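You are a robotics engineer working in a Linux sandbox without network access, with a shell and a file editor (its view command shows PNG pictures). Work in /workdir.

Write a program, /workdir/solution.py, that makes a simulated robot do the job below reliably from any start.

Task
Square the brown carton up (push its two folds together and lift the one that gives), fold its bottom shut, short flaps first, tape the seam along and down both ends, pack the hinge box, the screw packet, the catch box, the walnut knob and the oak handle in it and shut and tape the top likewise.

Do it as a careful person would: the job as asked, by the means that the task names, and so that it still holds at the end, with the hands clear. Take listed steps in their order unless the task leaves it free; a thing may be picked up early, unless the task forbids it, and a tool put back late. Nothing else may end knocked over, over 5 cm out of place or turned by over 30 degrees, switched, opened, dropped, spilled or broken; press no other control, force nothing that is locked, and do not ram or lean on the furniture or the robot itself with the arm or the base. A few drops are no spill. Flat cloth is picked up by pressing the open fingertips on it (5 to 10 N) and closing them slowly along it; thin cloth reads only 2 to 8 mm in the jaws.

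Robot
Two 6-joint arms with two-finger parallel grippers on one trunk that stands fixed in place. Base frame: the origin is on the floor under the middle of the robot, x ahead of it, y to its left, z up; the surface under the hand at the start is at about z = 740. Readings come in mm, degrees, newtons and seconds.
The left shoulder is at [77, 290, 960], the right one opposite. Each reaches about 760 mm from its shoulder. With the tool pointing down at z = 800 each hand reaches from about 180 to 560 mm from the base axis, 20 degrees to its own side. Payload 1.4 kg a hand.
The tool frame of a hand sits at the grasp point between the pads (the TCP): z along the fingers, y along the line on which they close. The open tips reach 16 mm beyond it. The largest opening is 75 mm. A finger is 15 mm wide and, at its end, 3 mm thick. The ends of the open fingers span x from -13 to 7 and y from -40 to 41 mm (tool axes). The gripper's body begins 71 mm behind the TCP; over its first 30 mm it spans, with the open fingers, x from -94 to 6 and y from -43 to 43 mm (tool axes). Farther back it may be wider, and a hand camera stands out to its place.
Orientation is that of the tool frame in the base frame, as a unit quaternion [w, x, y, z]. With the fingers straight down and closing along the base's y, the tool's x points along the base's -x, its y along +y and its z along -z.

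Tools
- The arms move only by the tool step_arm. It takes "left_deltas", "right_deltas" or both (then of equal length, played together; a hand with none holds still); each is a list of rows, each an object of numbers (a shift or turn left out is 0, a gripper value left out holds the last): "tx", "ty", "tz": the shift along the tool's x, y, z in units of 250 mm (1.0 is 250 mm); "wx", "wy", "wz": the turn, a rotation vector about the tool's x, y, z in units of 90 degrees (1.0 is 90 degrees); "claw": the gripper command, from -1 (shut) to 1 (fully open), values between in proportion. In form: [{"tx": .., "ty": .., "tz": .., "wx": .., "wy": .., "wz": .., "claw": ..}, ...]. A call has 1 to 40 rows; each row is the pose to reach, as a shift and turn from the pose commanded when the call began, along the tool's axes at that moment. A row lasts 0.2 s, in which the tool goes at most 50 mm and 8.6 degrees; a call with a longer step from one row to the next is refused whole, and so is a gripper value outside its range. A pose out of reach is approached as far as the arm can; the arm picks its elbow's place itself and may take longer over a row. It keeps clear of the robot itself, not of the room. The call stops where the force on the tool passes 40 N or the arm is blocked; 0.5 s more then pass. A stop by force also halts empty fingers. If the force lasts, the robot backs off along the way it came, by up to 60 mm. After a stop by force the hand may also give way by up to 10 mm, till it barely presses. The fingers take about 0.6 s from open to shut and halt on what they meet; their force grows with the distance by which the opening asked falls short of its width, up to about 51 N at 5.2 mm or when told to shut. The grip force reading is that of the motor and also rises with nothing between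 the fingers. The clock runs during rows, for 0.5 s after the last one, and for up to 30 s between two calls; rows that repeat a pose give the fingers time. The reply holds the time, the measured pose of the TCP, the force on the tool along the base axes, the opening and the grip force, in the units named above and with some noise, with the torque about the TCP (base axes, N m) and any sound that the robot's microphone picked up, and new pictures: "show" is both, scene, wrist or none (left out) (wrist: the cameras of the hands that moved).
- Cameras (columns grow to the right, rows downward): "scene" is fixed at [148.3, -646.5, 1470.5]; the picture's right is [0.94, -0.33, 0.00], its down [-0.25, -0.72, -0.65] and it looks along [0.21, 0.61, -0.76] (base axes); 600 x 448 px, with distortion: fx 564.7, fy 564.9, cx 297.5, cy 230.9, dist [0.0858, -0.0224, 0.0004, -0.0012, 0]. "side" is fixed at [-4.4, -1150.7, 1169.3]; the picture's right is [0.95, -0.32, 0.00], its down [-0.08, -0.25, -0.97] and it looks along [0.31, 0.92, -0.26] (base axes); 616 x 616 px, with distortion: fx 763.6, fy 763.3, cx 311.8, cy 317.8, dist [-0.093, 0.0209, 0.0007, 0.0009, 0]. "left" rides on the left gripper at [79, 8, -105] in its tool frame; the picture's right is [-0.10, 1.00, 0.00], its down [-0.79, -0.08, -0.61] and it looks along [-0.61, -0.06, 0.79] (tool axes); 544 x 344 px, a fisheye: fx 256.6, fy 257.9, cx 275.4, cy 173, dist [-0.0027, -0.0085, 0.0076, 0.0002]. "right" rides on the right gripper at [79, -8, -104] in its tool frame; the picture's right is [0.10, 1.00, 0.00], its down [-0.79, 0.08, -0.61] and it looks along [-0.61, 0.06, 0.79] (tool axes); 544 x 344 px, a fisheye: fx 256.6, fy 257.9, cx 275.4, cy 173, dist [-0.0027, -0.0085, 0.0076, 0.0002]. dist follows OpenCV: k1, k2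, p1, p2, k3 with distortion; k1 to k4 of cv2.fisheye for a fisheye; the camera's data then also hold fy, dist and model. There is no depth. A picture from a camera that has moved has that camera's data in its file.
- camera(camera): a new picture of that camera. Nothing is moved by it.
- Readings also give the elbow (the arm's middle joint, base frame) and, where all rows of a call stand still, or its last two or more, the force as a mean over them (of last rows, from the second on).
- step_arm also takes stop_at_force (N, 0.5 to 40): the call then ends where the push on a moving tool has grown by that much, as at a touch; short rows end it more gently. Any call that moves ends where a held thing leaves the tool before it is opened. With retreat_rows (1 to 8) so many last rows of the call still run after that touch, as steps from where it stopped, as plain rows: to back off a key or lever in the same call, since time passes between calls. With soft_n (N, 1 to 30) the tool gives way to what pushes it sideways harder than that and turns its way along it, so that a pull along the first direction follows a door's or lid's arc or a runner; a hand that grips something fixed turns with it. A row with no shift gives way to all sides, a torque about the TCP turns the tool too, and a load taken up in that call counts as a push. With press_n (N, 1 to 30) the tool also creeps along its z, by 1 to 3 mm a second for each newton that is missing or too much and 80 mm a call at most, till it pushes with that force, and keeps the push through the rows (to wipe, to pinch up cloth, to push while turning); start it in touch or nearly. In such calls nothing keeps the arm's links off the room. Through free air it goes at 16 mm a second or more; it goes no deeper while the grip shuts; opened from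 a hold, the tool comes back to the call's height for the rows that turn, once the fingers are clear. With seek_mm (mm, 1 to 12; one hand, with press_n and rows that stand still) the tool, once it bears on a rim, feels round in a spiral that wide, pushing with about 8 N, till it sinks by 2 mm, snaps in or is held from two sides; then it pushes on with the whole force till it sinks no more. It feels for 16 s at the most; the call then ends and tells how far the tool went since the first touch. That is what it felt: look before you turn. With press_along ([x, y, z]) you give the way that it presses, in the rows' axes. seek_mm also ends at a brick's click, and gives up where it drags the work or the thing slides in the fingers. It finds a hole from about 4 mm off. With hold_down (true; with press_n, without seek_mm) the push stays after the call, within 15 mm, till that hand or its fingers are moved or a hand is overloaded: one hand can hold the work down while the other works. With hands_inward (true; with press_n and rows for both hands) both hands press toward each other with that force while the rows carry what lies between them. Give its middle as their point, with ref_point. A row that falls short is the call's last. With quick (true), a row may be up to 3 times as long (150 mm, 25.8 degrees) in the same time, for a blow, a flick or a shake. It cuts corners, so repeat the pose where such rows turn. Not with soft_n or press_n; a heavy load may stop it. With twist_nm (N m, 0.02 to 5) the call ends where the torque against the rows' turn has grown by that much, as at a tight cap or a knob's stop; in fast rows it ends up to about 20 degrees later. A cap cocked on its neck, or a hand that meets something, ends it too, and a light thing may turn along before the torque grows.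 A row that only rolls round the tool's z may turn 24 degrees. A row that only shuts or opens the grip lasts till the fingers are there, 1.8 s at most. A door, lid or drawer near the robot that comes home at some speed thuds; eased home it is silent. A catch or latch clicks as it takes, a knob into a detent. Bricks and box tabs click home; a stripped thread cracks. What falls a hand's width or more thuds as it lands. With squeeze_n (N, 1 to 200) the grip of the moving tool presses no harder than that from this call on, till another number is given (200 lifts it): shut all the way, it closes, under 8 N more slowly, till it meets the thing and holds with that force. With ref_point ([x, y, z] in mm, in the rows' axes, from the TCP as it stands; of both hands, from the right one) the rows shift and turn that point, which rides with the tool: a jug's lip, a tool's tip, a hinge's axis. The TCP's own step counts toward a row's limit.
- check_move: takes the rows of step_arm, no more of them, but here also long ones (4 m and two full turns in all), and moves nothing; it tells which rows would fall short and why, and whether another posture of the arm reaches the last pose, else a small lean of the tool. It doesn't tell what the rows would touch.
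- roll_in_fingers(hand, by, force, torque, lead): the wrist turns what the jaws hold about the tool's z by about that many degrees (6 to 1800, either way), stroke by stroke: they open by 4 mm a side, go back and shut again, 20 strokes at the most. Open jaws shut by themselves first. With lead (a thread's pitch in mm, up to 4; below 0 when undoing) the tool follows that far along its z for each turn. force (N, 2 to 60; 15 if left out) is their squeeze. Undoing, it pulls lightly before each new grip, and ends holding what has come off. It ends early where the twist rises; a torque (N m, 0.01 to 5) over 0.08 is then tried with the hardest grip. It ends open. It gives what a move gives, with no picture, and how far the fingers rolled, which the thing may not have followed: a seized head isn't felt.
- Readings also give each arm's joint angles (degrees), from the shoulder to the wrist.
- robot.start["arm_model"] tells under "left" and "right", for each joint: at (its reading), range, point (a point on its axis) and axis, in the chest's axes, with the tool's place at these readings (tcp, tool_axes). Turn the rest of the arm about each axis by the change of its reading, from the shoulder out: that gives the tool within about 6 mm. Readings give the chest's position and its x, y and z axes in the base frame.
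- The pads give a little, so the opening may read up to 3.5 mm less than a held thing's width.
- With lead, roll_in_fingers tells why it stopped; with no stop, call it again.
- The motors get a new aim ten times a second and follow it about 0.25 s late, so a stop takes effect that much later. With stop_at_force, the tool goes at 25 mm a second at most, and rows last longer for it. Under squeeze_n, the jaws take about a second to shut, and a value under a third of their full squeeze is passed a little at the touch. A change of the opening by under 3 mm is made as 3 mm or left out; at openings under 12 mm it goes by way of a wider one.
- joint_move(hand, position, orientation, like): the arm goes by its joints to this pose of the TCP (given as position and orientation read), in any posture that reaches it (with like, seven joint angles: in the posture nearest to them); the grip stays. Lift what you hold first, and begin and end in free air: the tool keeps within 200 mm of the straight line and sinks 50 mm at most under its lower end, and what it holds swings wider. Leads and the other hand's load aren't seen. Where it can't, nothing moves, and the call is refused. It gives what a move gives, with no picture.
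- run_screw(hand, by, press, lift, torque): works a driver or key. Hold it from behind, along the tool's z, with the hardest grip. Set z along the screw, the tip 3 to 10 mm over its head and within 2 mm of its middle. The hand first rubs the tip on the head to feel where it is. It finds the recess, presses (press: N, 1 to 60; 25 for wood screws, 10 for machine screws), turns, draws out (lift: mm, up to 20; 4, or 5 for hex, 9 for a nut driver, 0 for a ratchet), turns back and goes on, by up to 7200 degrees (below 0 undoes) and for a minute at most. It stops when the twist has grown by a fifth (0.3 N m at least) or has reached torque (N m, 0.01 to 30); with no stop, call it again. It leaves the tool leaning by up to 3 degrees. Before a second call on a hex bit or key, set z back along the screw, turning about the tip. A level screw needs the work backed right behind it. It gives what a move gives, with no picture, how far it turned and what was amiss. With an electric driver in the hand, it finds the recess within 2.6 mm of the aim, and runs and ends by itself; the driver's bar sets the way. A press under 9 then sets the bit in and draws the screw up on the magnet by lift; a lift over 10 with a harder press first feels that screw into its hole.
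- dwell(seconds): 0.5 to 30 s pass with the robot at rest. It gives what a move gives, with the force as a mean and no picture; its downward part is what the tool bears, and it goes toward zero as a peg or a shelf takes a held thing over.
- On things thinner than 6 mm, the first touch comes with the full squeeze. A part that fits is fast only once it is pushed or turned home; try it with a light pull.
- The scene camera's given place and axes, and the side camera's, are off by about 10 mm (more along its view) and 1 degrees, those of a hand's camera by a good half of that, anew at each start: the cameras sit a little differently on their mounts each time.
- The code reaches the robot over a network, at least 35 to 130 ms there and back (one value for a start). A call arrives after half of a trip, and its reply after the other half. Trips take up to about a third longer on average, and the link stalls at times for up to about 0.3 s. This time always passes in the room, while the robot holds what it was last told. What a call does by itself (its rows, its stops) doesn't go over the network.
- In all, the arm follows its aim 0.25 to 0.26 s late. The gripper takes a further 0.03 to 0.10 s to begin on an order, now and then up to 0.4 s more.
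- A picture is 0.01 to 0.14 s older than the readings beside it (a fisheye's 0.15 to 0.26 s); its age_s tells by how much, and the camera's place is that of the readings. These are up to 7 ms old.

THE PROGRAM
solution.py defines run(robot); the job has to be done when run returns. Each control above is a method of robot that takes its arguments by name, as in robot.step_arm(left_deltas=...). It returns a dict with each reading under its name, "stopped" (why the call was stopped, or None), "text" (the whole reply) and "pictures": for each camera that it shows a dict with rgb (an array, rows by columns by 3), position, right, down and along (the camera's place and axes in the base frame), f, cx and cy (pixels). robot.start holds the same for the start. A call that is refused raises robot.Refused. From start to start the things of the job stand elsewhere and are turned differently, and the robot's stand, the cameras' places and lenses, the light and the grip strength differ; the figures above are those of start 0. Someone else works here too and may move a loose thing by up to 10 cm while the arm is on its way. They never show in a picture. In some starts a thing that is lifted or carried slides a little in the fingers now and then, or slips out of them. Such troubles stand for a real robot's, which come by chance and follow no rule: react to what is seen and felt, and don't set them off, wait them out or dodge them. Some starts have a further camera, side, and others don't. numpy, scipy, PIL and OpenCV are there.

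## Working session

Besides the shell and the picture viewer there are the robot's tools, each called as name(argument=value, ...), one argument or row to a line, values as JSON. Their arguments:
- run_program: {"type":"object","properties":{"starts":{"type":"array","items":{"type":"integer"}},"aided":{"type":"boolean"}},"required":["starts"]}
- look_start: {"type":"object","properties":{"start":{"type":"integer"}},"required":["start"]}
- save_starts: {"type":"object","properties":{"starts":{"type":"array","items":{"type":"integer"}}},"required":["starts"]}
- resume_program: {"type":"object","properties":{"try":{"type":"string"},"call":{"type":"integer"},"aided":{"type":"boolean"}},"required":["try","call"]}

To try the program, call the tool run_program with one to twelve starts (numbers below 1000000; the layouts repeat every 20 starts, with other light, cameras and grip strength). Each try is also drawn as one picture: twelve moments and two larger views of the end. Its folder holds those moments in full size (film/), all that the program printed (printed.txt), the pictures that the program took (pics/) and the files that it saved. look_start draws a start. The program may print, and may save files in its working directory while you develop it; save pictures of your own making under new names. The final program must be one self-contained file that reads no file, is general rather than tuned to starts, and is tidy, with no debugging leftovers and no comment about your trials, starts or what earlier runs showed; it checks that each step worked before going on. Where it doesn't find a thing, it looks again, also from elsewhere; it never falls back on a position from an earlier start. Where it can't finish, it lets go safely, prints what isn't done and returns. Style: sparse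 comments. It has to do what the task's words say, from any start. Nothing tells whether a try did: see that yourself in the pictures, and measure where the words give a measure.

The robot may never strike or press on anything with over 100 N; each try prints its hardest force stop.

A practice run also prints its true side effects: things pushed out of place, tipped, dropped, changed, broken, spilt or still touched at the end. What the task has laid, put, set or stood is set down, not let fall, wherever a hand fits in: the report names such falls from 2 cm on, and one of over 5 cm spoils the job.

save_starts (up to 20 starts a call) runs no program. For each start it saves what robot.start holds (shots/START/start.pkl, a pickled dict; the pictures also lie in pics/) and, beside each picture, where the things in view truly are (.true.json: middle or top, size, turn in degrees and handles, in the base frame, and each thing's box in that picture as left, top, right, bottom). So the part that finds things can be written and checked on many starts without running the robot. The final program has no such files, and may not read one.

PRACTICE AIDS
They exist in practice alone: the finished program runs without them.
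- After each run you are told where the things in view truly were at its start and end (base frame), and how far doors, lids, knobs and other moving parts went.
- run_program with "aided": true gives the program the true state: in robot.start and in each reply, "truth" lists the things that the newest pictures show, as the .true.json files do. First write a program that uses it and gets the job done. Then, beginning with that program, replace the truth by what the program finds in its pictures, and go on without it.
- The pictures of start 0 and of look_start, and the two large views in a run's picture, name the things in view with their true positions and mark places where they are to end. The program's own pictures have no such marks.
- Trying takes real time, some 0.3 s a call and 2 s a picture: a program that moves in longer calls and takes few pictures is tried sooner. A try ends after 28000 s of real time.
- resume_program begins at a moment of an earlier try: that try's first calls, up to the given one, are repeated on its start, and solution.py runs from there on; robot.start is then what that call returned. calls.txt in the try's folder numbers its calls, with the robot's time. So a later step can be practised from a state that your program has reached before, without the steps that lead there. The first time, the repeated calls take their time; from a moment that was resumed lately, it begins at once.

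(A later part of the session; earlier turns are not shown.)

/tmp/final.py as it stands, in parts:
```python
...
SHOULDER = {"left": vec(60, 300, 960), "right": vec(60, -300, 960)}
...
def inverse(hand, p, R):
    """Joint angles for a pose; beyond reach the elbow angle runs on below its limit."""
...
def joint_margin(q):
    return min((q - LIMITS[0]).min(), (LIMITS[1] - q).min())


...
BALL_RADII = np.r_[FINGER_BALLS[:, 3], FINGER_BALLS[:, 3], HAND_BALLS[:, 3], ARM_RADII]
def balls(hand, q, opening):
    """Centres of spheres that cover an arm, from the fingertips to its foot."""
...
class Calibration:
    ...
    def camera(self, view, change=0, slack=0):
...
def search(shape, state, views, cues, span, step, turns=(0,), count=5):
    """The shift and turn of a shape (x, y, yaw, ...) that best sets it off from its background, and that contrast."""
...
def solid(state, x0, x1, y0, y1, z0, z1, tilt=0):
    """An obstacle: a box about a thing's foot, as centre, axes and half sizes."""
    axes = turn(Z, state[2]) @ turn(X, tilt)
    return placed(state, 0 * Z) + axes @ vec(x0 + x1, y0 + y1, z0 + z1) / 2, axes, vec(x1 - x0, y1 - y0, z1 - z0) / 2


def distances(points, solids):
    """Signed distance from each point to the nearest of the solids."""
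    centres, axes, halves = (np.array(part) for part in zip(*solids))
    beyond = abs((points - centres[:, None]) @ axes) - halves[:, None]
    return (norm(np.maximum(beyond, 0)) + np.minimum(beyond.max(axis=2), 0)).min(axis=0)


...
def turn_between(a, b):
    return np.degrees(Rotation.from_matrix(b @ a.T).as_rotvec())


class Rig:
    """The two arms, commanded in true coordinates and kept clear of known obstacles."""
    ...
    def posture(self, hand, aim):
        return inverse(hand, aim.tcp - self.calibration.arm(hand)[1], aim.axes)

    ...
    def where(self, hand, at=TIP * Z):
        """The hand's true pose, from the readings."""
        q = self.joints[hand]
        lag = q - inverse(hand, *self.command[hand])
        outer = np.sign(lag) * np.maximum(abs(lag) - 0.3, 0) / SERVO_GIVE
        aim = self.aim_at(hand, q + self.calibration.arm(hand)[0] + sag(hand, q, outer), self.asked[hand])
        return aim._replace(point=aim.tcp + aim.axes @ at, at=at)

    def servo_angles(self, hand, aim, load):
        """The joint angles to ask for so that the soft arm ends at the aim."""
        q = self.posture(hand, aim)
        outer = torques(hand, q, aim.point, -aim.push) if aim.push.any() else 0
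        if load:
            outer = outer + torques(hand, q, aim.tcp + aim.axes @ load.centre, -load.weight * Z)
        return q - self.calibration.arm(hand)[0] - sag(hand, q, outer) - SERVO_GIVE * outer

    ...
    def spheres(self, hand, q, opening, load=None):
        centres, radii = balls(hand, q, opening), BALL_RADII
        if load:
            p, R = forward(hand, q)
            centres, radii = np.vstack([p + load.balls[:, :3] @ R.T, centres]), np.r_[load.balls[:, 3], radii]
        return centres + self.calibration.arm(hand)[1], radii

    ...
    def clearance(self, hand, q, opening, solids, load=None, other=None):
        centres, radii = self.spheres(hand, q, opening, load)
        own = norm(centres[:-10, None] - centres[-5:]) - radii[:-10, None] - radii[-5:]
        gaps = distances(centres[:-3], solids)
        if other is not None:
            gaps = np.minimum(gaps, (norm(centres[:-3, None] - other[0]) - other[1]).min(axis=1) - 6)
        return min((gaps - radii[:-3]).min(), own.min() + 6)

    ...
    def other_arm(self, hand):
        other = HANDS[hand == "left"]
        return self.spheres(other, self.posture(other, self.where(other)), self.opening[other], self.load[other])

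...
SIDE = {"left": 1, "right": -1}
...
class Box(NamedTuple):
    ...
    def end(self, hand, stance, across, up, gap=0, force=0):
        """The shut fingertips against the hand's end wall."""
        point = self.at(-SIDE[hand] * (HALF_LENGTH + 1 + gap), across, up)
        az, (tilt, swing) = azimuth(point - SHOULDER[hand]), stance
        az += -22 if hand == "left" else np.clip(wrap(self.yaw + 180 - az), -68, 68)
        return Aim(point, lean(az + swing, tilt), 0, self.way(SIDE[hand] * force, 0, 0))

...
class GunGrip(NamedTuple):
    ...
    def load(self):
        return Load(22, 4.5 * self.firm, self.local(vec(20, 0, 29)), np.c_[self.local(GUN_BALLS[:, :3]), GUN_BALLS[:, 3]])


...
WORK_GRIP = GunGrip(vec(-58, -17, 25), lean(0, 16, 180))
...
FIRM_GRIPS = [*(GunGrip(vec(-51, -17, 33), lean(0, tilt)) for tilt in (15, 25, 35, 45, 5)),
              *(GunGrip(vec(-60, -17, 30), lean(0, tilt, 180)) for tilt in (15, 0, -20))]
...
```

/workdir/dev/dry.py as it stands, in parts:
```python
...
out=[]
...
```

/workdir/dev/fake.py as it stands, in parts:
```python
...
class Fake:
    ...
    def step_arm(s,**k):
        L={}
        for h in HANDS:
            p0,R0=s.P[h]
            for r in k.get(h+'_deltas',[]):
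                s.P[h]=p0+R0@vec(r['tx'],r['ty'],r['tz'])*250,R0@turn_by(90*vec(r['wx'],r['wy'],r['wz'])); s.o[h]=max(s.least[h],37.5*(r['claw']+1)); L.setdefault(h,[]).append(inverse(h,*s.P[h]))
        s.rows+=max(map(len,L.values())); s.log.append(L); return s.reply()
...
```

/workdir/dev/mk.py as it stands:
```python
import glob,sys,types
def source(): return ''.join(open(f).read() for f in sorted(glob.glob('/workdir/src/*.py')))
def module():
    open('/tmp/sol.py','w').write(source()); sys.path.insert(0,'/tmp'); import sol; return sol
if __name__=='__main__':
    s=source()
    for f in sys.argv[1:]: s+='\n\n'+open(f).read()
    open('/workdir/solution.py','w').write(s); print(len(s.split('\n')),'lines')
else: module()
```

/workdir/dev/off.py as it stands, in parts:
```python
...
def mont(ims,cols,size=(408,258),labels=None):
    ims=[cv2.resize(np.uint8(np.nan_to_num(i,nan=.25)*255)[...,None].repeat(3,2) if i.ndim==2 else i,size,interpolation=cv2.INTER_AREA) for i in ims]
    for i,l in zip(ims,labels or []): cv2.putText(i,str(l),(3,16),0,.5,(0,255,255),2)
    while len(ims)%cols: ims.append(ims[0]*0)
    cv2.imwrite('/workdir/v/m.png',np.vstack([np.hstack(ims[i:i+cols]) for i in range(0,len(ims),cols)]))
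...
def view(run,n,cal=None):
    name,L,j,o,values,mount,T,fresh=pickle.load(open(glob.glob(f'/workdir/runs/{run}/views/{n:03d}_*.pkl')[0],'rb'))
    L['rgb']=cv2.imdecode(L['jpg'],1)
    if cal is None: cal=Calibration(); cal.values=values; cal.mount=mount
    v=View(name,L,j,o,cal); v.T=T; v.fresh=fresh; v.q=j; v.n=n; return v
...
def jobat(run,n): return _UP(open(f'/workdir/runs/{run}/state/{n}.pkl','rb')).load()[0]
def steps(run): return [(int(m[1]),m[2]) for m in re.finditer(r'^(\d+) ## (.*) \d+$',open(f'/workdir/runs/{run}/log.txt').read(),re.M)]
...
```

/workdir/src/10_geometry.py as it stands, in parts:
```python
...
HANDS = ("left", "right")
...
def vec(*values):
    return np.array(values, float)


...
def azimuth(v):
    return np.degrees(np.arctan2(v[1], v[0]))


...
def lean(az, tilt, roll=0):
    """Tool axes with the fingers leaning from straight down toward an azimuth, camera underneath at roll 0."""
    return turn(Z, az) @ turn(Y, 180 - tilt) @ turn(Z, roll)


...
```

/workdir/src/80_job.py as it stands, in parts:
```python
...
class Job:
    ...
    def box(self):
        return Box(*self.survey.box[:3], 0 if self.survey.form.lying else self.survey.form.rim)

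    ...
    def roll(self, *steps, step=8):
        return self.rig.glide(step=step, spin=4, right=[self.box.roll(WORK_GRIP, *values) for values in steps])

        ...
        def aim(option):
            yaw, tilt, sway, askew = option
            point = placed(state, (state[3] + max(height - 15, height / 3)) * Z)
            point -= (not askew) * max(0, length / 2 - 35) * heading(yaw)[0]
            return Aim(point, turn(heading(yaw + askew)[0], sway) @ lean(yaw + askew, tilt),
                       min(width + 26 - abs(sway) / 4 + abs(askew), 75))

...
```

```bash
cd /workdir && cat src/20_arm.py; grep "failed \[" runs/089_start100/log.txt | head -3 | cut -c1-150; grep -h "pinched\|turn the .* up what" runs/0[78]*/log.txt | awk '{printf "%s ", ($2=="pinched")?$3:"<SLIP"}' | cut -c1-1200; echo; grep -h -B1 "right hand held slipped" runs/0[78]*/log.txt | grep -v "^--" | cut -c1-170; cat > /tmp/a.py <<'E'
from off import *
ims=[];L=[]
for r,n in (('089_start100',147),('089_start116',246),('089_start116',248),('089_start116',250),('089_start106',266),('089_start106',283)):
    v=view(r,n); ims.append(v.lens['rgb'][...,::-1].copy()); L.append(f'{r[-3:]} {n}')
mont(ims,3,(544,344),L)
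E
dev/py /tmp/a.py; ls dev
```

```text
# ---------------------------------------------------------------- arm kinematics

SHOULDER = {"left": vec(60, 300, 960), "right": vec(60, -300, 960)}
UPPER, FORE, WRIST, FORE_BEND = 264, 252.2, 74, 13.76
GRASP_POINT = vec(44, 0, 166.3)
TIP = 16
LIMITS = np.array([[-140, -88, 22, -88, -88, -118], [140, 118, 175, 88, 88, 118]], float)
FLANGE = np.array([[0, 0, 1], [0, 1, 0], [-1, 0, 0]], float)


def chain(hand, q):
    """TCP, tool axes, and a point on each joint's axis with its direction."""
    out, side = heading(q[0])
    angles = np.radians([q[1], q[1] + q[2] - FORE_BEND, q[1] + q[2] + q[3]])
    links = vec(UPPER, FORE, WRIST)[:, None] * (np.sin(angles)[:, None] * out + np.cos(angles)[:, None] * Z)
    points = SHOULDER[hand] + np.cumsum([0 * out, 20 * out, *links, 0 * out], axis=0)
    pitched = turn(Z, q[0]) @ turn(Y, q[1] + q[2] + q[3] - 90)
    R = pitched @ turn(Z, q[4]) @ turn(X, q[5]) @ FLANGE
    return points[4] + R @ GRASP_POINT, R, points, np.array([Z, side, side, side, pitched[:, 2], R[:, 2]])


def forward(hand, q):
    return chain(hand, q)[:2]


def inverse(hand, p, R):
    """Joint angles for a pose; beyond reach the elbow angle runs on below its limit."""
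    w = p - R @ GRASP_POINT - SHOULDER[hand]
    az = azimuth(w)
    m = turn(Z, -az) @ R @ FLANGE.T
    pitch = np.arctan2(-m[2, 0], m[0, 0])
    r, z = np.hypot(w[0], w[1]) - 20 - WRIST * np.cos(pitch), w[2] + WRIST * np.sin(pitch)
    excess = max(0, np.hypot(r, z) - (UPPER + FORE - 1))
    d = max(np.hypot(r, z) - excess, 20)
    lift = np.degrees(np.arctan2(r, z) - np.arccos((UPPER ** 2 + d * d - FORE ** 2) / (2 * UPPER * d)))
    elbow = 180 + FORE_BEND - np.degrees(np.arccos((UPPER ** 2 + FORE ** 2 - d * d) / (2 * UPPER * FORE)))
    return vec(az, lift, elbow - excess, wrap(np.degrees(pitch) + 90 - lift - elbow),
               np.degrees(np.arcsin(np.clip(m[1, 0], -1, 1))), np.degrees(np.arctan2(-m[1, 2], m[1, 1])))


def joint_margin(q):
    return min((q - LIMITS[0]).min(), (LIMITS[1] - q).min())


FINGER_BALLS = np.array([[0, 2, 12, 4], [-5, 4, -10, 9], [-15, 7, -34, 14], [-48, 5, -48, 12], [-4, 13, -61, 10],
                         [-80, 6, -66, 13]], float)
HAND_BALLS = np.array([[-12, 26, -88, 17], [-12, -26, -88, 17], [-75, 26, -88, 17], [-75, -26, -88, 17],
                       [-40, 0, -130, 30], [82, 0, -114, 17]], float)
ARM_RADII = vec(35, 37, 52, 35, 35, 35, 55, 42, 42, 42, 55, 50)
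BALL_RADII = np.r_[FINGER_BALLS[:, 3], FINGER_BALLS[:, 3], HAND_BALLS[:, 3], ARM_RADII]


def balls(hand, q, opening):
    """Centres of spheres that cover an arm, from the fingertips to its foot."""
    p, R, points, axes = chain(hand, q)
    finger = FINGER_BALLS[:, :3] + opening / 2 * Y
    t = vec(0, 0.25, 0.5, 0.75)[:, None]
    return np.vstack([p + np.vstack([finger, finger * (1, -1, 1), HAND_BALLS[:, :3]]) @ R.T,
                      points[4] + 10 * axes[4], points[4] + 66 * axes[4], points[3] + t * (points[2] - points[3]),
                      points[2] + t * (points[1] - points[2]), points[1], points[0] - 60 * Z])


SERVO_GIVE = np.degrees(1 / vec(320, 380, 330, 13.5, 13.5, 11))
GEAR_GIVE = vec(0.04, 0.04, 0.06, 0.3, 0.3, 0.3)
GEAR_PLAY = vec(0.08, 0, 0, 0.1, 0.1, 0.1)


def torques(hand, q, point, force):
    _, _, points, axes = chain(hand, q)
    return np.cross(axes, point - points) @ force / 1000


def sag(hand, q, outer=0):
    """How far the joints yield beyond their encoders to the arm's weight and to outer torques."""
    _, R, points, axes = chain(hand, q)
    centres = np.array([(points[1] + points[2]) / 2, (points[2] + points[3]) / 2, (points[3] + points[4]) / 2,
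                        points[4] + 20 * R[:, 2], points[4] + R @ vec(10, 0, 80)])
    weights = np.triu(np.ones((6, 5)), -1) * vec(12, 9, 4.5, 4, 7)
    moments = np.einsum("jm,jmk->jk", weights, centres - points[:, None]) / 1000
    torque = outer + axes[:, 1] * moments[:, 0] - axes[:, 0] * moments[:, 1]
    return GEAR_GIVE * torque + GEAR_PLAY * np.tanh(torque / 0.1)
150 failed [[-0.2, -0.3, 0.2], [0.01, 0.01, -0.01], [0.8, 0.2, 0.1], [0.01, 0.0, -0.01]]
157 failed [[0.2, 0.5, 0.7], [-0.01, 0.01, -0.04], [0.1, -0.3, 7.3], [-0.39, -0.49, 0.0]]
165 failed [[1.2, -0.9, 0.2], [0.0, 0.01, -0.01], [0.1, 1.1, 18.6], [0.15, -0.07, 0.0]]
6.70 10.60 5.60 9.20 7.00 9.70 4.10 11.90 9.00 7.30 12.20 7.60 9.50 3.90 9.10 11.70 13.90 11.80 9.50 11.50 3.10 9.40 5.00 11.50 10.70 11.20 <SLIP 6.30 12.00 3.00 9.00 12.20 11.50 7.00 11.00 7.20 10.10 12.60 11.30 <SLIP 9.90 10.80 5.60 11.20 8.40 3.80 9.50 8.40 11.20 11.20 9.90 10.60 11.40 6.40 11.10 7.00 10.50 5.60 10.80 3.60 10.80 6.00 8.80 9.40 9.80 10.90 8.70 11.50 13.70 8.30 8.80 10.30 7.90 11.20 10.10 9.30 12.20 6.00 12.00 10.10 14.80 <SLIP 7.00 10.90 6.90 3.10 11.30 7.30 12.50 8.70 12.60 <SLIP 13.30 4.10 11.50 <SLIP 

410   > heard: thud ; stopped in row 35 (right hand): the held thing left the tool; the commanded pose is now the measured one
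410 FAILED tape the top what the right hand held slipped out [('tape', 1692), ('travel', 821), ('glide', 682), ('play', 690), ('send', 728)]
190   > heard: thud ; stopped in row 25 (right hand): the held thing left the tool; the commanded pose is now the measured one
190 FAILED tape the bottom what the right hand held slipped out [('tape', 1706), ('lay_tape', 1668), ('travel', 825), ('glide', 682), ('play', 691), ('send', 732)]
566   > stopped in row 6 (right hand): the held thing left the tool; the commanded pose is now the measured one
566 FAILED tape the bottom what the right hand held slipped out [('tape', 1706), ('lay_tape', 1668), ('travel', 825), ('glide', 682), ('play', 691), ('send', 732)]
177   > heard: thud ; stopped in row 26 (right hand): the held thing left the tool; the commanded pose is now the measured one
177 FAILED tape the bottom what the right hand held slipped out [('tape', 1770), ('start_tape', 1712), ('travel', 824), ('glide', 681), ('play', 690), ('send', 731)]
430   > stopped in row 5 (right hand): the held thing left the tool; the commanded pose is now the measured one
430 FAILED tape the top what the right hand held slipped out [('tape', 1859), ('start_tape', 1801), ('travel', 847), ('glide', 704), ('play', 713), ('send', 754)]
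246   > heard: thud ; stopped in row 28 (right hand): the held thing left the tool; the commanded pose is now the measured one
246 FAILED tape the bottom what the right hand held slipped out [('tape', 1866), ('start_tape', 1808), ('travel', 848), ('glide', 705), ('play', 714), ('send', 755)]
149   > heard: thud ; stopped in row 4 (right hand): the held thing left the tool; the commanded pose is now the measured one
149 FAILED tape the bottom what the right hand held slipped out [('tape', 1866), ('start_tape', 1808), ('travel', 848), ('glide', 705), ('play', 714), ('send', 755)]
476   > stopped in row 10 (right hand): the held thing left the tool; the commanded pose is now the measured one
476 FAILED put the tape gun back what the right hand held slipped out [('shift_gun', 1760), ('glide', 705), ('play', 714), ('send', 755)]
211   > heard: thud ; stopped in row 22 (right hand): the held thing left the tool; the commanded pose is now the measured one
211 FAILED tape the bottom what the right hand held slipped out [('tape', 1866), ('start_tape', 1808), ('travel', 848), ('glide', 705), ('play', 714), ('send', 755)]
__pycache__
b.sh
crop.py
dry.py
ed.py
fake.py
final.py
first.pkl
fitk.py
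job.py
kin.py
l.sh
lib.py
main.py
mk.py
mont.py
off.py
pc.py
py
spy.py
src_079
sv.py
unwrap.py
vis.py
zoom.py
```

View /workdir/v/m.png

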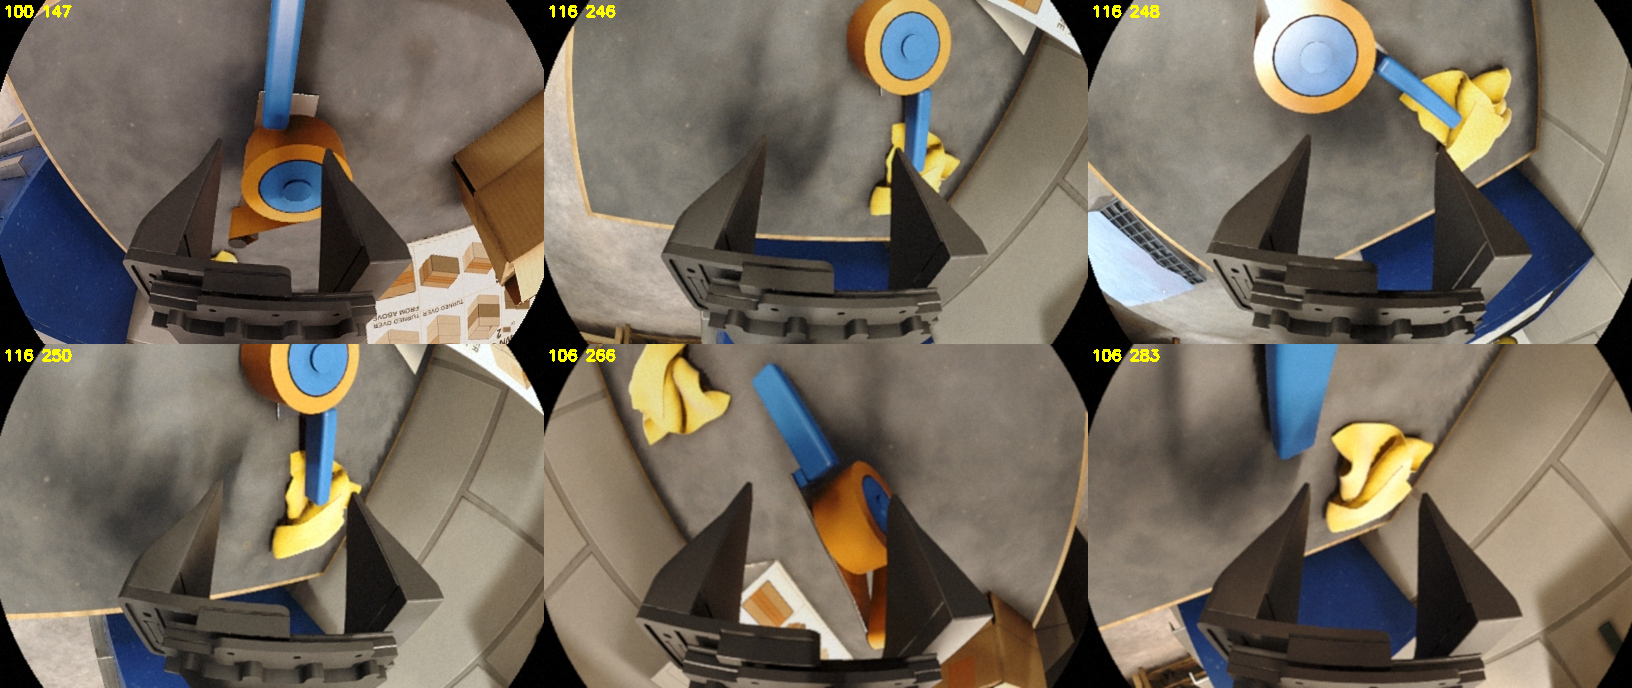

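```bash
cd /workdir && cat dev/fake.py dev/dry.py; cat > /tmp/probe.py <<'E'
import pickle
def run(robot):
    rig=Rig(robot); rng=np.random.default_rng(1); out=[]
    for k in range(900):
        hand=HANDS[k%2]
        while True:
            p=vec(rng.uniform(150,380),SIDE[hand]*rng.uniform(-150,600),rng.uniform(745,960))
            R=lean(azimuth(p-SHOULDER[hand])+rng.uniform(-110,110),rng.uniform(-15,80),rng.uniform(-110,110))
            q=inverse(hand,p,R)
            if joint_margin(q)<8: continue
            c=balls(hand,q,0); g=distances(c[:-3],rig.room['body'][:1])-BALL_RADII[:-3]
            p2=p+vec(70,0,60)
            if -12<g.min()<25 and rig.clearance(hand,q,0,rig.room['body'][1:])>10 and joint_margin(inverse(hand,p2,R))>6 and rig.clearance(hand,q,0,rig.room['body'][1:],other=rig.other_arm(hand))>10: break
        p0,R0=rig.command[hand]
        rows=[np.r_[R0.T@(a-p0)/250,R0.T@turn_between(R0,R)/90,-1] for a in (p2,p)]
        try: t=robot.check_move(**{hand+'_deltas':[dict(zip("tx ty tz wx wy wz claw".split(),r.tolist())) for r in rows]})['text']
        except robot.Refused as e: t='REF '+str(e)
        out.append((hand,q,t))
    pickle.dump(out,open('probe.pkl','wb'))
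E
python3 dev/mk.py /tmp/probe.py
```

```text
from off import *
class Fake:
    """kinematic robot without pictures"""
    class Refused(Exception): pass
    def __init__(s,start): s.start=start; s.P={h:tool(start,h) for h in HANDS}; s.o={h:75 for h in HANDS}; s.n=0; s.rows=0; s.log=[]
    def reply(s):
        r=dict(text='heard: rip, snap',stopped=None); s.n+=1
        for h,(p,R) in s.P.items():
            x,y,z,w=Rotation.from_matrix(R).as_quat(); r.update({h+'_position':p,h+'_orientation':[w,x,y,z],h+'_opening':s.o[h],h+'_wrist_force':[0,0,0]})
        return r
    def step_arm(s,**k):
        L={}
        for h in HANDS:
            p0,R0=s.P[h]
            for r in k.get(h+'_deltas',[]):
                s.P[h]=p0+R0@vec(r['tx'],r['ty'],r['tz'])*250,R0@turn_by(90*vec(r['wx'],r['wy'],r['wz'])); s.o[h]=max(s.least[h],37.5*(r['claw']+1)); L.setdefault(h,[]).append(inverse(h,*s.P[h]))
        s.rows+=max(map(len,L.values())); s.log.append(L); return s.reply()
    def dwell(s,**k): return s.reply()
    def camera(s,camera): s.n+=1; return s.start
import sys; sys.path.insert(0,'/workdir/dev')
from fake import *
old=pickle.load(open('/workdir/dev/first.pkl','rb'))
GUN={0:(329,-476,-7),1:(438,-567,22),2:(519,-542,-1),3:(406,-487,-2),4:(340,-502,-18),5:(525,-449,9),6:(471,-483,24),7:(69,-518,-21),8:(443,-552,20),9:(443,-380,16),10:(459,-599,1),11:(516,-573,-15),12:(450,-476,18),15:(415,-527,-14),16:(389,-448,-3),17:(382,-483,-13),18:(512,-515,3),13:(580,-549,7),14:(382,-508,-1),19:(444,-561,-16)}
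out=[]
def L(*a):
    if a[0] in('flat goal',): out.append(' '.join(f'{x:.0f}' if isinstance(x,float) else str(tuple(x)[:3]) if isinstance(x,Box) else str(x.round()) if isinstance(x,np.ndarray) else str(x)[:5] if isinstance(x,str) else str(x) for x in a))
import traceback
def FAIL(n,e): out.append(f'FAILED {n} {e} {[(f.name,f.lineno) for f in traceback.extract_tb(e.__traceback__)][1:4]}'); raise Failed('x')
sol.FAIL=FAIL; sol.MARK=lambda *a:None; Survey.tape_seen=lambda s,b:(True,True)
sol.LOG=L; sol.TAPE=sol.ITEMS=sol.PEEK=lambda *a:None
Rig.settle=lambda s,force=3,**a:(s.glide(**a),a)[1]
Rig.look=lambda s,n,l=None: View(n,l,s.joints,dict(s.opening),s.calibration) if l else None
g0=Rig.grip
def grip(s,h,o,sq=None):
    s.robot.least[h]=0 if o else 22 if sq!=15 else s.robot.job.unpacked[0].size[1]; return g0(s,h,o,sq)
Rig.grip=grip
def find_box(s,form=None,guess=None):
    if form: s.expect(form,guess)
    s.all_views(placed(s.box,90*Z)); s.expect(s.form,s.box,4)
Survey.find_box=find_box; Survey.find_flat=lambda s:s.flat; Survey.find_gun=lambda s:s.gun
Survey.confirm_fitting=lambda s,f,st:st; Survey.confirm_carton=Survey.match_fitting=lambda *a:True
sol.match_gun=lambda v,n,*a:(n,1,1)
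l0=Job.lift_fold; Job.lift_fold=lambda *a:l0(*a) or True
h0=Job.hold_flaps_down
def hfd(s):
    try: h0(s)
    except Failed as e:
        if 'lie flat' not in str(e): raise
Job.hold_flaps_down=hfd
Job.roller=lambda s:s.box.local(s.rig.last['right'].point)-(9,0,0)
def find_again(s,f):
    a=s.rig.last['left']; out.append('askew '+f.name); s.fittings[f]=np.r_[a.backed(-45).point[:2],azimuth(a.axes[:,1])-90,8]; return f
Survey.find_again=find_again
def mkjob(i):
    r=Fake(start(i)[0]); J=r.job=Job(r); r.least=dict.fromkeys(HANDS,0); S=J.survey; S.flat,_,_,J.rig.calibration.values,T=old[i]; S.map_room([J.rig.look(n,r.start['pictures'][n]) for n in('scene','right','left')]); J.rig.calibration.values=np.zeros(30)
    S.gun=vec(*GUN.get(i%20,(430,-520,5)),0); J.rig.room['gun']=gun_solids(S.gun)
    for F in FITTINGS: st=S.fittings[F]=vec(*T[F.name]['centre'][:2],T[F.name]['yaw'],8); J.rig.room[F.name]=[bounds(st,F.shape(st))]
    J.rig.room['board']=[solid(s,-62,62,-62,62,0,8) for s in S.fittings.values()]
    return J,r
if __name__=='__main__':
  for i in map(int,sys.argv[1:]):
    t=time.time(); J,r=mkjob(i); out.clear()
    try:
        n=''; J.work()
    except Failed as e:
        import traceback; out.append(f'FAILED {n} {e} {[(f.name,f.lineno) for f in traceback.extract_tb(e.__traceback__)][1:4]}')
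    print(i,round(time.time()-t),'s',r.n,r.rows,'|',' | '.join(out).replace('. ',' ').replace('.]',']').replace('  ',' '))
2116 lines
```

run_program(
  starts=[0],
  aided=true,
)

```text
start 0: the program ran to its end; ended at 61 s after 900 calls; force stops 0; side effects: none; picture: runs/090_start0/film.png
truly, at the start (base frame, mm): brown carton middle [326.0, -127.0, 742.0], turned -79.0 degrees; hinge box middle [421.0, 144.0, 761.0], turned -81.0 degrees; brown carton inside top [284.0, -135.0, 808.0], turned -79.0 degrees; screw packet middle [331.0, 116.0, 763.0], turned -70.0 degrees; catch box middle [307.0, 216.0, 759.0], turned -77.0 degrees; walnut knob middle [395.0, 251.0, 765.0], turned -165.0 degrees; oak handle middle [327.0, 321.0, 760.0], turned -159.0 degrees; fittings board middle [354.0, 220.0, 744.0], turned -165.0 degrees; brown carton left wall middle [320.0, -97.0, 748.0], turned to 2.0 degrees (shut 90.0, open 0.0); brown carton left bottom flap middle [244.0, -112.0, 748.0], turned to 0.0 degrees (shut 90.0, open 0.0); brown carton front bottom flap middle [246.0, -142.0, 742.0], turned to 0.0 degrees (shut 90.0, open 0.0); brown carton back wall middle [349.0, -255.0, 750.0], turned to 178.0 degrees (shut 90.0, open 0.0); brown carton back bottom flap middle [269.0, -270.0, 750.0], turned to 0.0 degrees (shut 90.0, open 0.0); brown carton left top flap middle [396.0, -83.0, 748.0], turned to 0.0 degrees (shut 90.0, open 0.0); brown carton front top flap middle [406.0, -112.0, 742.0], turned to 0.0 degrees (shut 90.0, open 0.0); brown carton right wall middle [355.0, -285.0, 744.0], turned to 2.0 degrees (shut 90.0, open 0.0)
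truly, at the end (base frame, mm): brown carton middle [326.0, -127.0, 742.0], turned -79.0 degrees; hinge box middle [421.0, 144.0, 761.0], turned -81.0 degrees; brown carton inside top [284.0, -135.0, 808.0], turned -79.0 degrees; screw packet middle [331.0, 116.0, 763.0], turned -70.0 degrees; catch box middle [307.0, 216.0, 759.0], turned -77.0 degrees; walnut knob middle [395.0, 251.0, 765.0], turned -165.0 degrees; oak handle middle [327.0, 321.0, 760.0], turned -159.0 degrees; fittings board middle [354.0, 220.0, 744.0], turned -165.0 degrees; brown carton left wall middle [320.0, -97.0, 748.0], turned to 2.0 degrees (shut 90.0, open 0.0); brown carton left bottom flap middle [244.0, -112.0, 748.0], turned to 0.0 degrees (shut 90.0, open 0.0); brown carton front bottom flap middle [246.0, -142.0, 742.0], turned to 0.0 degrees (shut 90.0, open 0.0); brown carton back wall middle [349.0, -255.0, 750.0], turned to 178.0 degrees (shut 90.0, open 0.0); brown carton back bottom flap middle [269.0, -270.0, 750.0], turned to 0.0 degrees (shut 90.0, open 0.0); brown carton left top flap middle [396.0, -83.0, 748.0], turned to 0.0 degrees (shut 90.0, open 0.0); brown carton front top flap middle [406.0, -112.0, 742.0], turned to 0.0 degrees (shut 90.0, open 0.0); brown carton right wall middle [355.0, -285.0, 744.0], turned to 2.0 degrees (shut 90.0, open 0.0)
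truly, parts that move: brown carton left wall turns from 90 (shut) to 0 (open) degrees: 2 at the start, 2 to 2 on the way, 2 at the end; brown carton left bottom flap turns from 90 (shut) to 0 (open) degrees: 0 at the start, 0 to 0 on the way, 0 at the end; brown carton front bottom flap turns from 90 (shut) to 0 (open) degrees: 0 at the start, 0 to 0 on the way, 0 at the end; brown carton back wall turns from 90 (shut) to 0 (open) degrees: 178 at the start, 178 to 178 on the way, 178 at the end; brown carton back bottom flap turns from 90 (shut) to 0 (open) degrees: 0 at the start, 0 to 0 on the way, 0 at the end; brown carton left top flap turns from 90 (shut) to 0 (open) degrees: 0 at the start, 0 to 0 on the way, 0 at the end; brown carton front top flap turns from 90 (shut) to 0 (open) degrees: 0 at the start, 0 to 0 on the way, 0 at the end; brown carton right wall turns from 90 (shut) to 0 (open) degrees: 2 at the start, 2 to 2 on the way, 2 at the end
```

```bash
cd /workdir && cat > /tmp/a.py <<'E'
from off import *
import collections
D=pickle.load(open('/workdir/runs/090_start0/probe.pkl','rb'))
for k,n in collections.Counter(re.sub(r'-?\d+\.\d+','#',t)[:150] for _,_,t in D).most_common(7): print(n,k)
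B=[solid(0*Z,-300,169,-500,500,-500,126)]
rows=[]
for h,q,t in D:
    if 'REF' in t or 'row 1' in t: continue
    c=balls(h,q,0); g=distances(c[:-3],B)-BALL_RADII[:-3]; m=re.search(r'short by (\S+) mm',t)
    rows.append((g.argmin(),g.min(),float(m[1]) if m else 0,*c[g.argmin()]))
A=np.array(rows)
for b in np.unique(A[:,0]):
    a=A[A[:,0]==b]; bad=a[a[:,2]>0]; ok=a[a[:,2]==0]
    print(int(b),len(a),'bad gaps top',np.sort(bad[:,1])[::-1][:6],'ok lowest',np.sort(ok[:,1])[:5])
E
dev/py /tmp/a.py
```

```text
562 every row is in reach
145 left hand would fall short: row 2 (row 2: the arm would meet the robot's body; short by # mm and # degrees; no clear posture reaches the last pose fro
121 right hand would fall short: row 2 (row 2: the arm would meet the robot's body; short by # mm and # degrees; no clear posture reaches the last pose fr
27 right hand would fall short: row 1, 2 (row 1: the arm would meet the other arm; short by # mm and # degrees; no clear posture reaches the last pose fr
20 left hand would fall short: row 1, 2 (row 1: the arm would meet the other arm; short by # mm and # degrees; no clear posture reaches the last pose fro
11 left hand would fall short: row 1, 2 (row 1: the arm would meet the other arm; short by # mm and # degrees; another posture of the arm reaches the las
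8 right hand would fall short: row 1, 2 (row 1: the arm would meet the other arm; short by # mm and # degrees; another posture of the arm reaches the la
0 62 bad gaps top [19.3 12.4  8.6  8.3  8.   6.6] ok lowest [-9.9 -3.2 -2.3 -1.2 -0.6]
1 29 bad gaps top [22.  20.1 19.2 18.8 14.6 11. ] ok lowest [-10.2   8.2   8.3  12.   12.4]
2 18 bad gaps top [21.6 18.5 15.6 13.1 11.6  9.7] ok lowest [-4.8 -0.2  4.3 18.1]
3 7 bad gaps top [24.4 19.8 19.1  3.4 -8.6 -8.7] ok lowest [9.3]
4 24 bad gaps top [18.  15.8 14.8 13.9 13.   9.1] ok lowest [-4.9 -1.9 15.  15.1 15.2]
5 3 bad gaps top [ 8.7  5.5 -9. ] ok lowest []
6 75 bad gaps top [23.2 19.6 19.5 11.5 11.3 11.2] ok lowest [-11.7  -2.5  -2.   -1.7   1.1]
7 30 bad gaps top [20.3 18.5 16.  15.8  9.3  8.3] ok lowest [-9.9 -9.6 -2.5  0.1  9.9]
8 28 bad gaps top [24.6 22.  18.4 15.7 15.  13.6] ok lowest [-0.1  2.9  4.2 12.  14.3]
9 8 bad gaps top [ 7.6  0.4 -2.7 -5.1 -8.3] ok lowest [13.6 22.6 25. ]
10 18 bad gaps top [14.8 11.7 10.6  7.3  5.1 -5.6] ok lowest [-10.1   1.1  11.8  11.9  16. ]
11 3 bad gaps top [ 0.3 -7.7] ok lowest [18.9]
12 43 bad gaps top [20.6 13.9 12.3 10.1  8.6  8. ] ok lowest [-10.9  -9.6  -9.4  -4.5  -1.5]
13 35 bad gaps top [20.1 16.7 13.7 10.8  9.5  6.4] ok lowest [-11.7 -11.5  -4.3  -4.3  -1. ]
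14 21 bad gaps top [18.7 15.  13.1 12.5 10.2  4.6] ok lowest [-4.7 -2.4  2.3  5.2  9.4]
15 18 bad gaps top [14.3 13.8 12.5 10.3  7.7  5.4] ok lowest [-2.9  5.8  7.6 20.2 24.4]
16 10 bad gaps top [] ok lowest [-2.1 -1.5  0.2  0.6  1.8]
17 368 bad gaps top [18.8 16.  15.6 14.6 13.5 10.4] ok lowest [-11.9 -11.8 -11.7 -11.3 -11.1]
18 6 bad gaps top [] ok lowest [-10.1   4.3   6.3   7.9  11.4]
19 1 bad gaps top [] ok lowest [10.4]
20 25 bad gaps top [] ok lowest [-8.4 -5.9 -4.3 -3.4 -1. ]
```

```bash
cd /workdir && cat > /tmp/a.py <<'E'
from off import *
from scipy.optimize import differential_evolution as de
D=[d for d in pickle.load(open('/workdir/runs/090_start0/probe.pkl','rb')) if 'REF' not in d[2] and 'row 1' not in d[2]]
y=np.array(['short' in t for _,_,t in D])
G=np.array([0,1,2,3,4,5]*2+[6,6,7,7,8,9,10,10,11,11,11,11,11,11,11])
for op in (0,40,75):
    C=np.array([balls(h,q,op)[:-3] for h,q,_ in D])
    def gap(p):
        B=[solid(0*Z,-300,p[0],-p[3],p[3],p[2],p[1])]
        return (distances(C.reshape(-1,3),B).reshape(len(C),-1)-BALL_RADII[:-3]-p[4:][G]).min(1)
    def loss(p): g=gap(p); return np.logaddexp(0,np.where(y,g,-g)/2).sum()+0.002*(p[4:]**2).sum()
    from scipy.optimize import minimize
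    r=min((minimize(loss,np.r_[169,126,zb,500,np.zeros(12)],method='Powell') for zb in (-100,10,60)),key=lambda r:r.fun)
    g=gap(r.x); print(op,round(r.fun),r.x,((g<0)!=y).sum(),np.sort(g[y])[-5:],np.sort(g[~y])[:5])
E
dev/py /tmp/a.py
```

```text
0 318 [173.3 123.1  41.9 428.4   4.4  12.   19.4  36.9  -0.   -0.   -1.8   5.9  -1.1  -6.8  -7.7 -14. ] 94 [12.9 17.7 17.9 22.7 25.3] [-16.7 -16.6 -16.5 -15.  -13.6]
40 195 [168.2 118.4  51.1 428.9   4.2   7.1  12.3  22.2   9.7  15.6  -3.4  -0.   -1.3  -2.4  -3.5  -8.3] 69 [ 9.9 22.7 25.6 25.7 25.9] [-9.3 -8.1 -8.  -7.7 -7.3]
75 157 [162.1 115.1  59.9 428.8   4.7   2.    6.8  10.5   5.7   9.8   0.   -0.   -0.1   2.9  -0.   -3.8] 54 [ 9.8 24.  24.1 25.5 30.7] [-6.3 -4.5 -3.7 -3.2 -3. ]
```

```bash
cd /workdir && cat > /tmp/a.py <<'E'
from off import *
B=[solid(0*Z,-300,162,-429,429,60,115)]; G=np.array([0,1,2,3,4,5]*2+[6,6,7,7,8,9,10,10,11,11,11,11,11,11,11]); E=vec(4.7,2,6.8,10.5,5.7,9.8,0,0,0,2.9,0,-3.8)[G]
def show(J,h,a,load=None):
    r=J.rig; q=r.servo_angles(h,a,load); o=[]
    for op in (a.opening,75):
        c=balls(h,q,op); g=distances(c[:-3],B)-BALL_RADII[:-3]-E; o+=[g.argmin(),g.min()]
    c,rad=r.spheres(h,r.posture(h,a),a.opening); g=distances(c[:-3],r.room['body'])-rad[:-3]
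    print(vec(*o),'mine',g.argmin(),round(g.min(),1),c[g.argmin()],q)
print(steps('089_start116')[:4],steps('089_start106')[4:8])
J=jobat('089_start100',280); show(J,'left',J.box._replace(rim=77).end('left',(60,-15),0,25,40))
J=jobat('089_start119',307); show(J,'left',J.box._replace(rim=77).end('left',(75,-15),0,25,40))
n=[n for n,s in steps('089_start106') if s.startswith('tape')][0]; J=jobat('089_start106',n); print(J.box)
for al in (-104,-109,-114): show(J,'right',J.box.roll(WORK_GRIP,al,5,35,0,2),WORK_GRIP.load)
J=jobat('089_start100',145); print(J.rig.calibration.values[12:24])
for up in (0,15,30): show(J,'right',FIRM_GRIPS[4].aim(vec(333,-483,-8,0),up),FIRM_GRIPS[4].load)
E
dev/py /tmp/a.py; awk '$1>=60 && $1<=84' runs/089_start116/log.txt | cut -c1-150 | tail -8
cat > solution.py <<'E'
def run(robot):
    for c in ('scene','side','right'):
        try: robot.camera(camera=c)
        except robot.Refused: pass
    r=robot.step_arm(right_deltas=[{'tz':-k*3/250} for k in range(1,12)]); print(r['text'])
    robot.camera(camera='scene')
E
```

```text
[(0, 'look round'), (49, 'square the carton'), (84, 'find the carton again'), (93, 'square the carton')] [(139, 'fold the long bottom flaps'), (152, 'turn the tape gun'), (161, 'tape the bottom'), (192, 'find the carton again')]
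[  6.    2.2   6.  -10.7] mine 7 6.2 [184.2 -56.7 859.3] [-58.4  13.  141.7 -26.4 -42.9  32.4]
[  6.   -8.7   6.  -11.3] mine 6 -8.2 [ 164.8 -103.5  843. ] [-58.   26.6 145.9 -61.9 -53.6  21. ]
Box(x=np.float64(367.6093267930717), y=np.float64(-134.2399819838311), yaw=np.float64(-41.977263150264896), rim=162)
[ 17.  148.6  17.  148.6] mine 19 15.2 [  32.2   -6.7 1159.2] [ 97.8  -9.6 135.9 -21.1 -64.8 -39.6]
[ 17.  148.6  17.  148.6] mine 19 11.1 [  28.1   -3.  1159.1] [ 98.5  -8.7 135.1 -20.7 -65.5 -39.1]
[ 17.  148.5  17.  148.5] mine 19 7.1 [  24.1    0.8 1158.9] [ 99.1  -7.8 134.2 -20.2 -66.1 -38.6]
[-0.5  0.2  0.4  2.   2.4 -1.1  0.3 -6.4  4.5 -0.4  0.1 -0.1]
[17.  41.9 17.  41.9] mine 17 7.4 [ 189.4 -480.   879.4] [-38.3  24.2 126.   20.9   1.  -29.6]
[17.  48.3 17.  48.3] mine 17 18.0 [ 189.4 -480.   894.4] [-38.3  21.7 125.1  24.3   1.  -29.6]
[17.  57.1 17.  57.1] mine 17 31.0 [ 189.4 -480.   909.4] [-38.3  19.3 124.1  27.7   1.  -29.6]
70 floor -2.08 -0.30 [1.7 5.1 8.8] [ 0.8 -2.8 10.3] 0.00 0.00
78 flat [ 341.6  -61.4 -103.5] 0.93 
78 room to square -1.22
83 still there 0.81 0.70
84   > right hand out of reach, approached as far as the arm can: row 5 (row 5: the arm would meet the robot's body; short by 7.0 mm and 0.0 degrees)
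84 FAILED square the carton a move ended early: out of reach [('square', 1570), ('unlock', 1554), ('reach_folds', 1521), ('settle', 769), ('glide', 70
84 failed [[-0.9, -0.1, 0.7], [0.04, 0.03, 0.0], [0.2, 0.8, 0.7], [0.02, 0.03, -0.03]]
84 ## find the carton again 259
```

resume_program(
  try="089_start100",
  call=149,
)

```text
start 100: the program ran to its end; ended at 346 s after 5 calls; force stops 0; side effects: fit gun is still touched; picture: runs/091_start100/film.png
truly, at the start (base frame, mm): brown carton middle [326.0, -127.0, 742.0], turned -79.0 degrees; hinge box middle [421.0, 144.0, 761.0], turned -81.0 degrees; brown carton inside top [284.0, -135.0, 808.0], turned -79.0 degrees; screw packet middle [331.0, 116.0, 763.0], turned -70.0 degrees; catch box middle [307.0, 216.0, 759.0], turned -77.0 degrees; walnut knob middle [395.0, 251.0, 765.0], turned -165.0 degrees; oak handle middle [327.0, 321.0, 760.0], turned -159.0 degrees; fittings board middle [354.0, 220.0, 744.0], turned -165.0 degrees; brown carton left bottom flap middle [244.0, -112.0, 748.0], turned to 0.0 degrees (shut 90.0, open 0.0); brown carton left wall middle [320.0, -97.0, 748.0], turned to 2.0 degrees (shut 90.0, open 0.0); brown carton front bottom flap middle [246.0, -142.0, 742.0], turned to 0.0 degrees (shut 90.0, open 0.0); brown carton left top flap middle [396.0, -83.0, 748.0], turned to 0.0 degrees (shut 90.0, open 0.0); brown carton back bottom flap middle [269.0, -270.0, 750.0], turned to 0.0 degrees (shut 90.0, open 0.0); brown carton front top flap middle [406.0, -112.0, 742.0], turned to 0.0 degrees (shut 90.0, open 0.0); brown carton back wall middle [349.0, -255.0, 750.0], turned to 178.0 degrees (shut 90.0, open 0.0); brown carton right bottom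 flap middle [279.0, -299.0, 744.0], turned to -0.0 degrees (shut 90.0, open 0.0)
truly, at the end (base frame, mm): brown carton middle [313.0, -186.0, 854.0], turned -48.0 degrees; hinge box middle [421.0, 144.0, 761.0], turned -81.0 degrees; brown carton inside top [363.0, -141.0, 896.0], turned -48.0 degrees; screw packet middle [331.0, 116.0, 763.0], turned -70.0 degrees; catch box middle [307.0, 216.0, 759.0], turned -77.0 degrees; walnut knob middle [395.0, 251.0, 765.0], turned -165.0 degrees; oak handle middle [327.0, 321.0, 760.0], turned -159.0 degrees; blue tape gun middle [327.0, -475.0, 778.0], turned -9.0 degrees; brown carton left bottom flap middle [321.0, -96.0, 893.0], turned to 99.9 degrees (shut 90.0, open 0.0); brown carton back bottom flap middle [397.0, -118.0, 922.0], turned to 52.8 degrees (shut 90.0, open 0.0); brown carton front bottom flap middle [333.0, -168.0, 922.0], turned to 52.8 degrees (shut 90.0, open 0.0); brown carton left wall middle [301.0, -71.0, 854.0], turned to 87.5 degrees (shut 90.0, open 0.0); brown carton back wall middle [417.0, -101.0, 854.0], turned to 92.5 degrees (shut 90.0, open 0.0); brown carton right bottom flap middle [409.0, -190.0, 893.0], turned to 99.8 degrees (shut 90.0, open 0.0); brown carton left top flap middle [301.0, -71.0, 777.0], turned to 1.2 degrees (shut 90.0, open 0.0); brown carton front top flap middle [314.0, -186.0, 773.0], turned to 0.4 degrees (shut 90.0, open 0.0)
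truly, parts that move: brown carton left bottom flap turns from 90 (shut) to 0 (open) degrees: 0 at the start, 0 to 166.3 on the way, 99.9 at the end; brown carton left wall turns from 90 (shut) to 0 (open) degrees: 2 at the start, 2 to 135 on the way, 87.5 at the end; brown carton front bottom flap turns from 90 (shut) to 0 (open) degrees: 0 at the start, 0 to 90.8 on the way, 52.8 at the end; brown carton left top flap turns from 90 (shut) to 0 (open) degrees: 0 at the start, 0 to 3.3 on the way, 1.2 at the end; brown carton back bottom flap turns from 90 (shut) to 0 (open) degrees: 0 at the start, -12.3 to 90.8 on the way, 52.8 at the end; brown carton front top flap turns from 90 (shut) to 0 (open) degrees: 0 at the start, -0.1 to 0.6 on the way, 0.4 at the end; brown carton back wall turns from 90 (shut) to 0 (open) degrees: 178 at the start, 45 to 178 on the way, 92.5 at the end; brown carton right bottom flap turns from 90 (shut) to 0 (open) degrees: -0 at the start, -0 to 167.6 on the way, 99.8 at the end
clock: 346.3
left_position: [309.5, -13.4, 1076.2]
left_orientation: [0.322, 0.903, 0.269, 0.095]
left_wrist_force: [0.4, -1.0, 1.1]
left_moment: [-0.01, 0.02, -0.03]
left_opening: 74.9
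left_finger_force: 0.1
left_joint angles: [58.0, -4.9, 0.0, 99.8, 45.9, 90.6, -89.1]
left_elbow: [58.8, 302.1, 1223.0]
right_position: [270.6, -495.3, 803.9]
right_orientation: [0.046, 0.077, 0.995, -0.033]
right_wrist_force: [1.5, -1.0, -4.4]
right_moment: [-0.04, 0.31, 0.0]
right_opening: 22.0
right_finger_force: 51.8
right_joint angles: [-38.4, 18.7, 0.0, 125.3, 29.4, 90.1, -29.6]
right_elbow: [142.2, -365.1, 1209.9]
right joints allow a turn about the tool's z of: [160.0, -90.0]
chest position: [-0.0, 0.0, 959.8]
chest axes: [[1.0, 0.0, 0.0], [0.0, 1.0, 0.0001], [0.0, -0.0001, 1.0]]
```

```bash
cd /workdir && ls runs/091_start100/pics | grep png | tail -5; cat > /tmp/a.py <<'E'
from off import *
F=sorted(glob.glob('/workdir/runs/091_start100/pics/*.png'))
F=[f for f in F if '/000_' not in f][-4:]
mont([cv2.imread(f) for f in F],2,(660,540),[f.split('/')[-1] for f in F])
E
dev/py /tmp/a.py
```

```text
182_scene.png
183_side.png
184_right.png
186_scene.png
```

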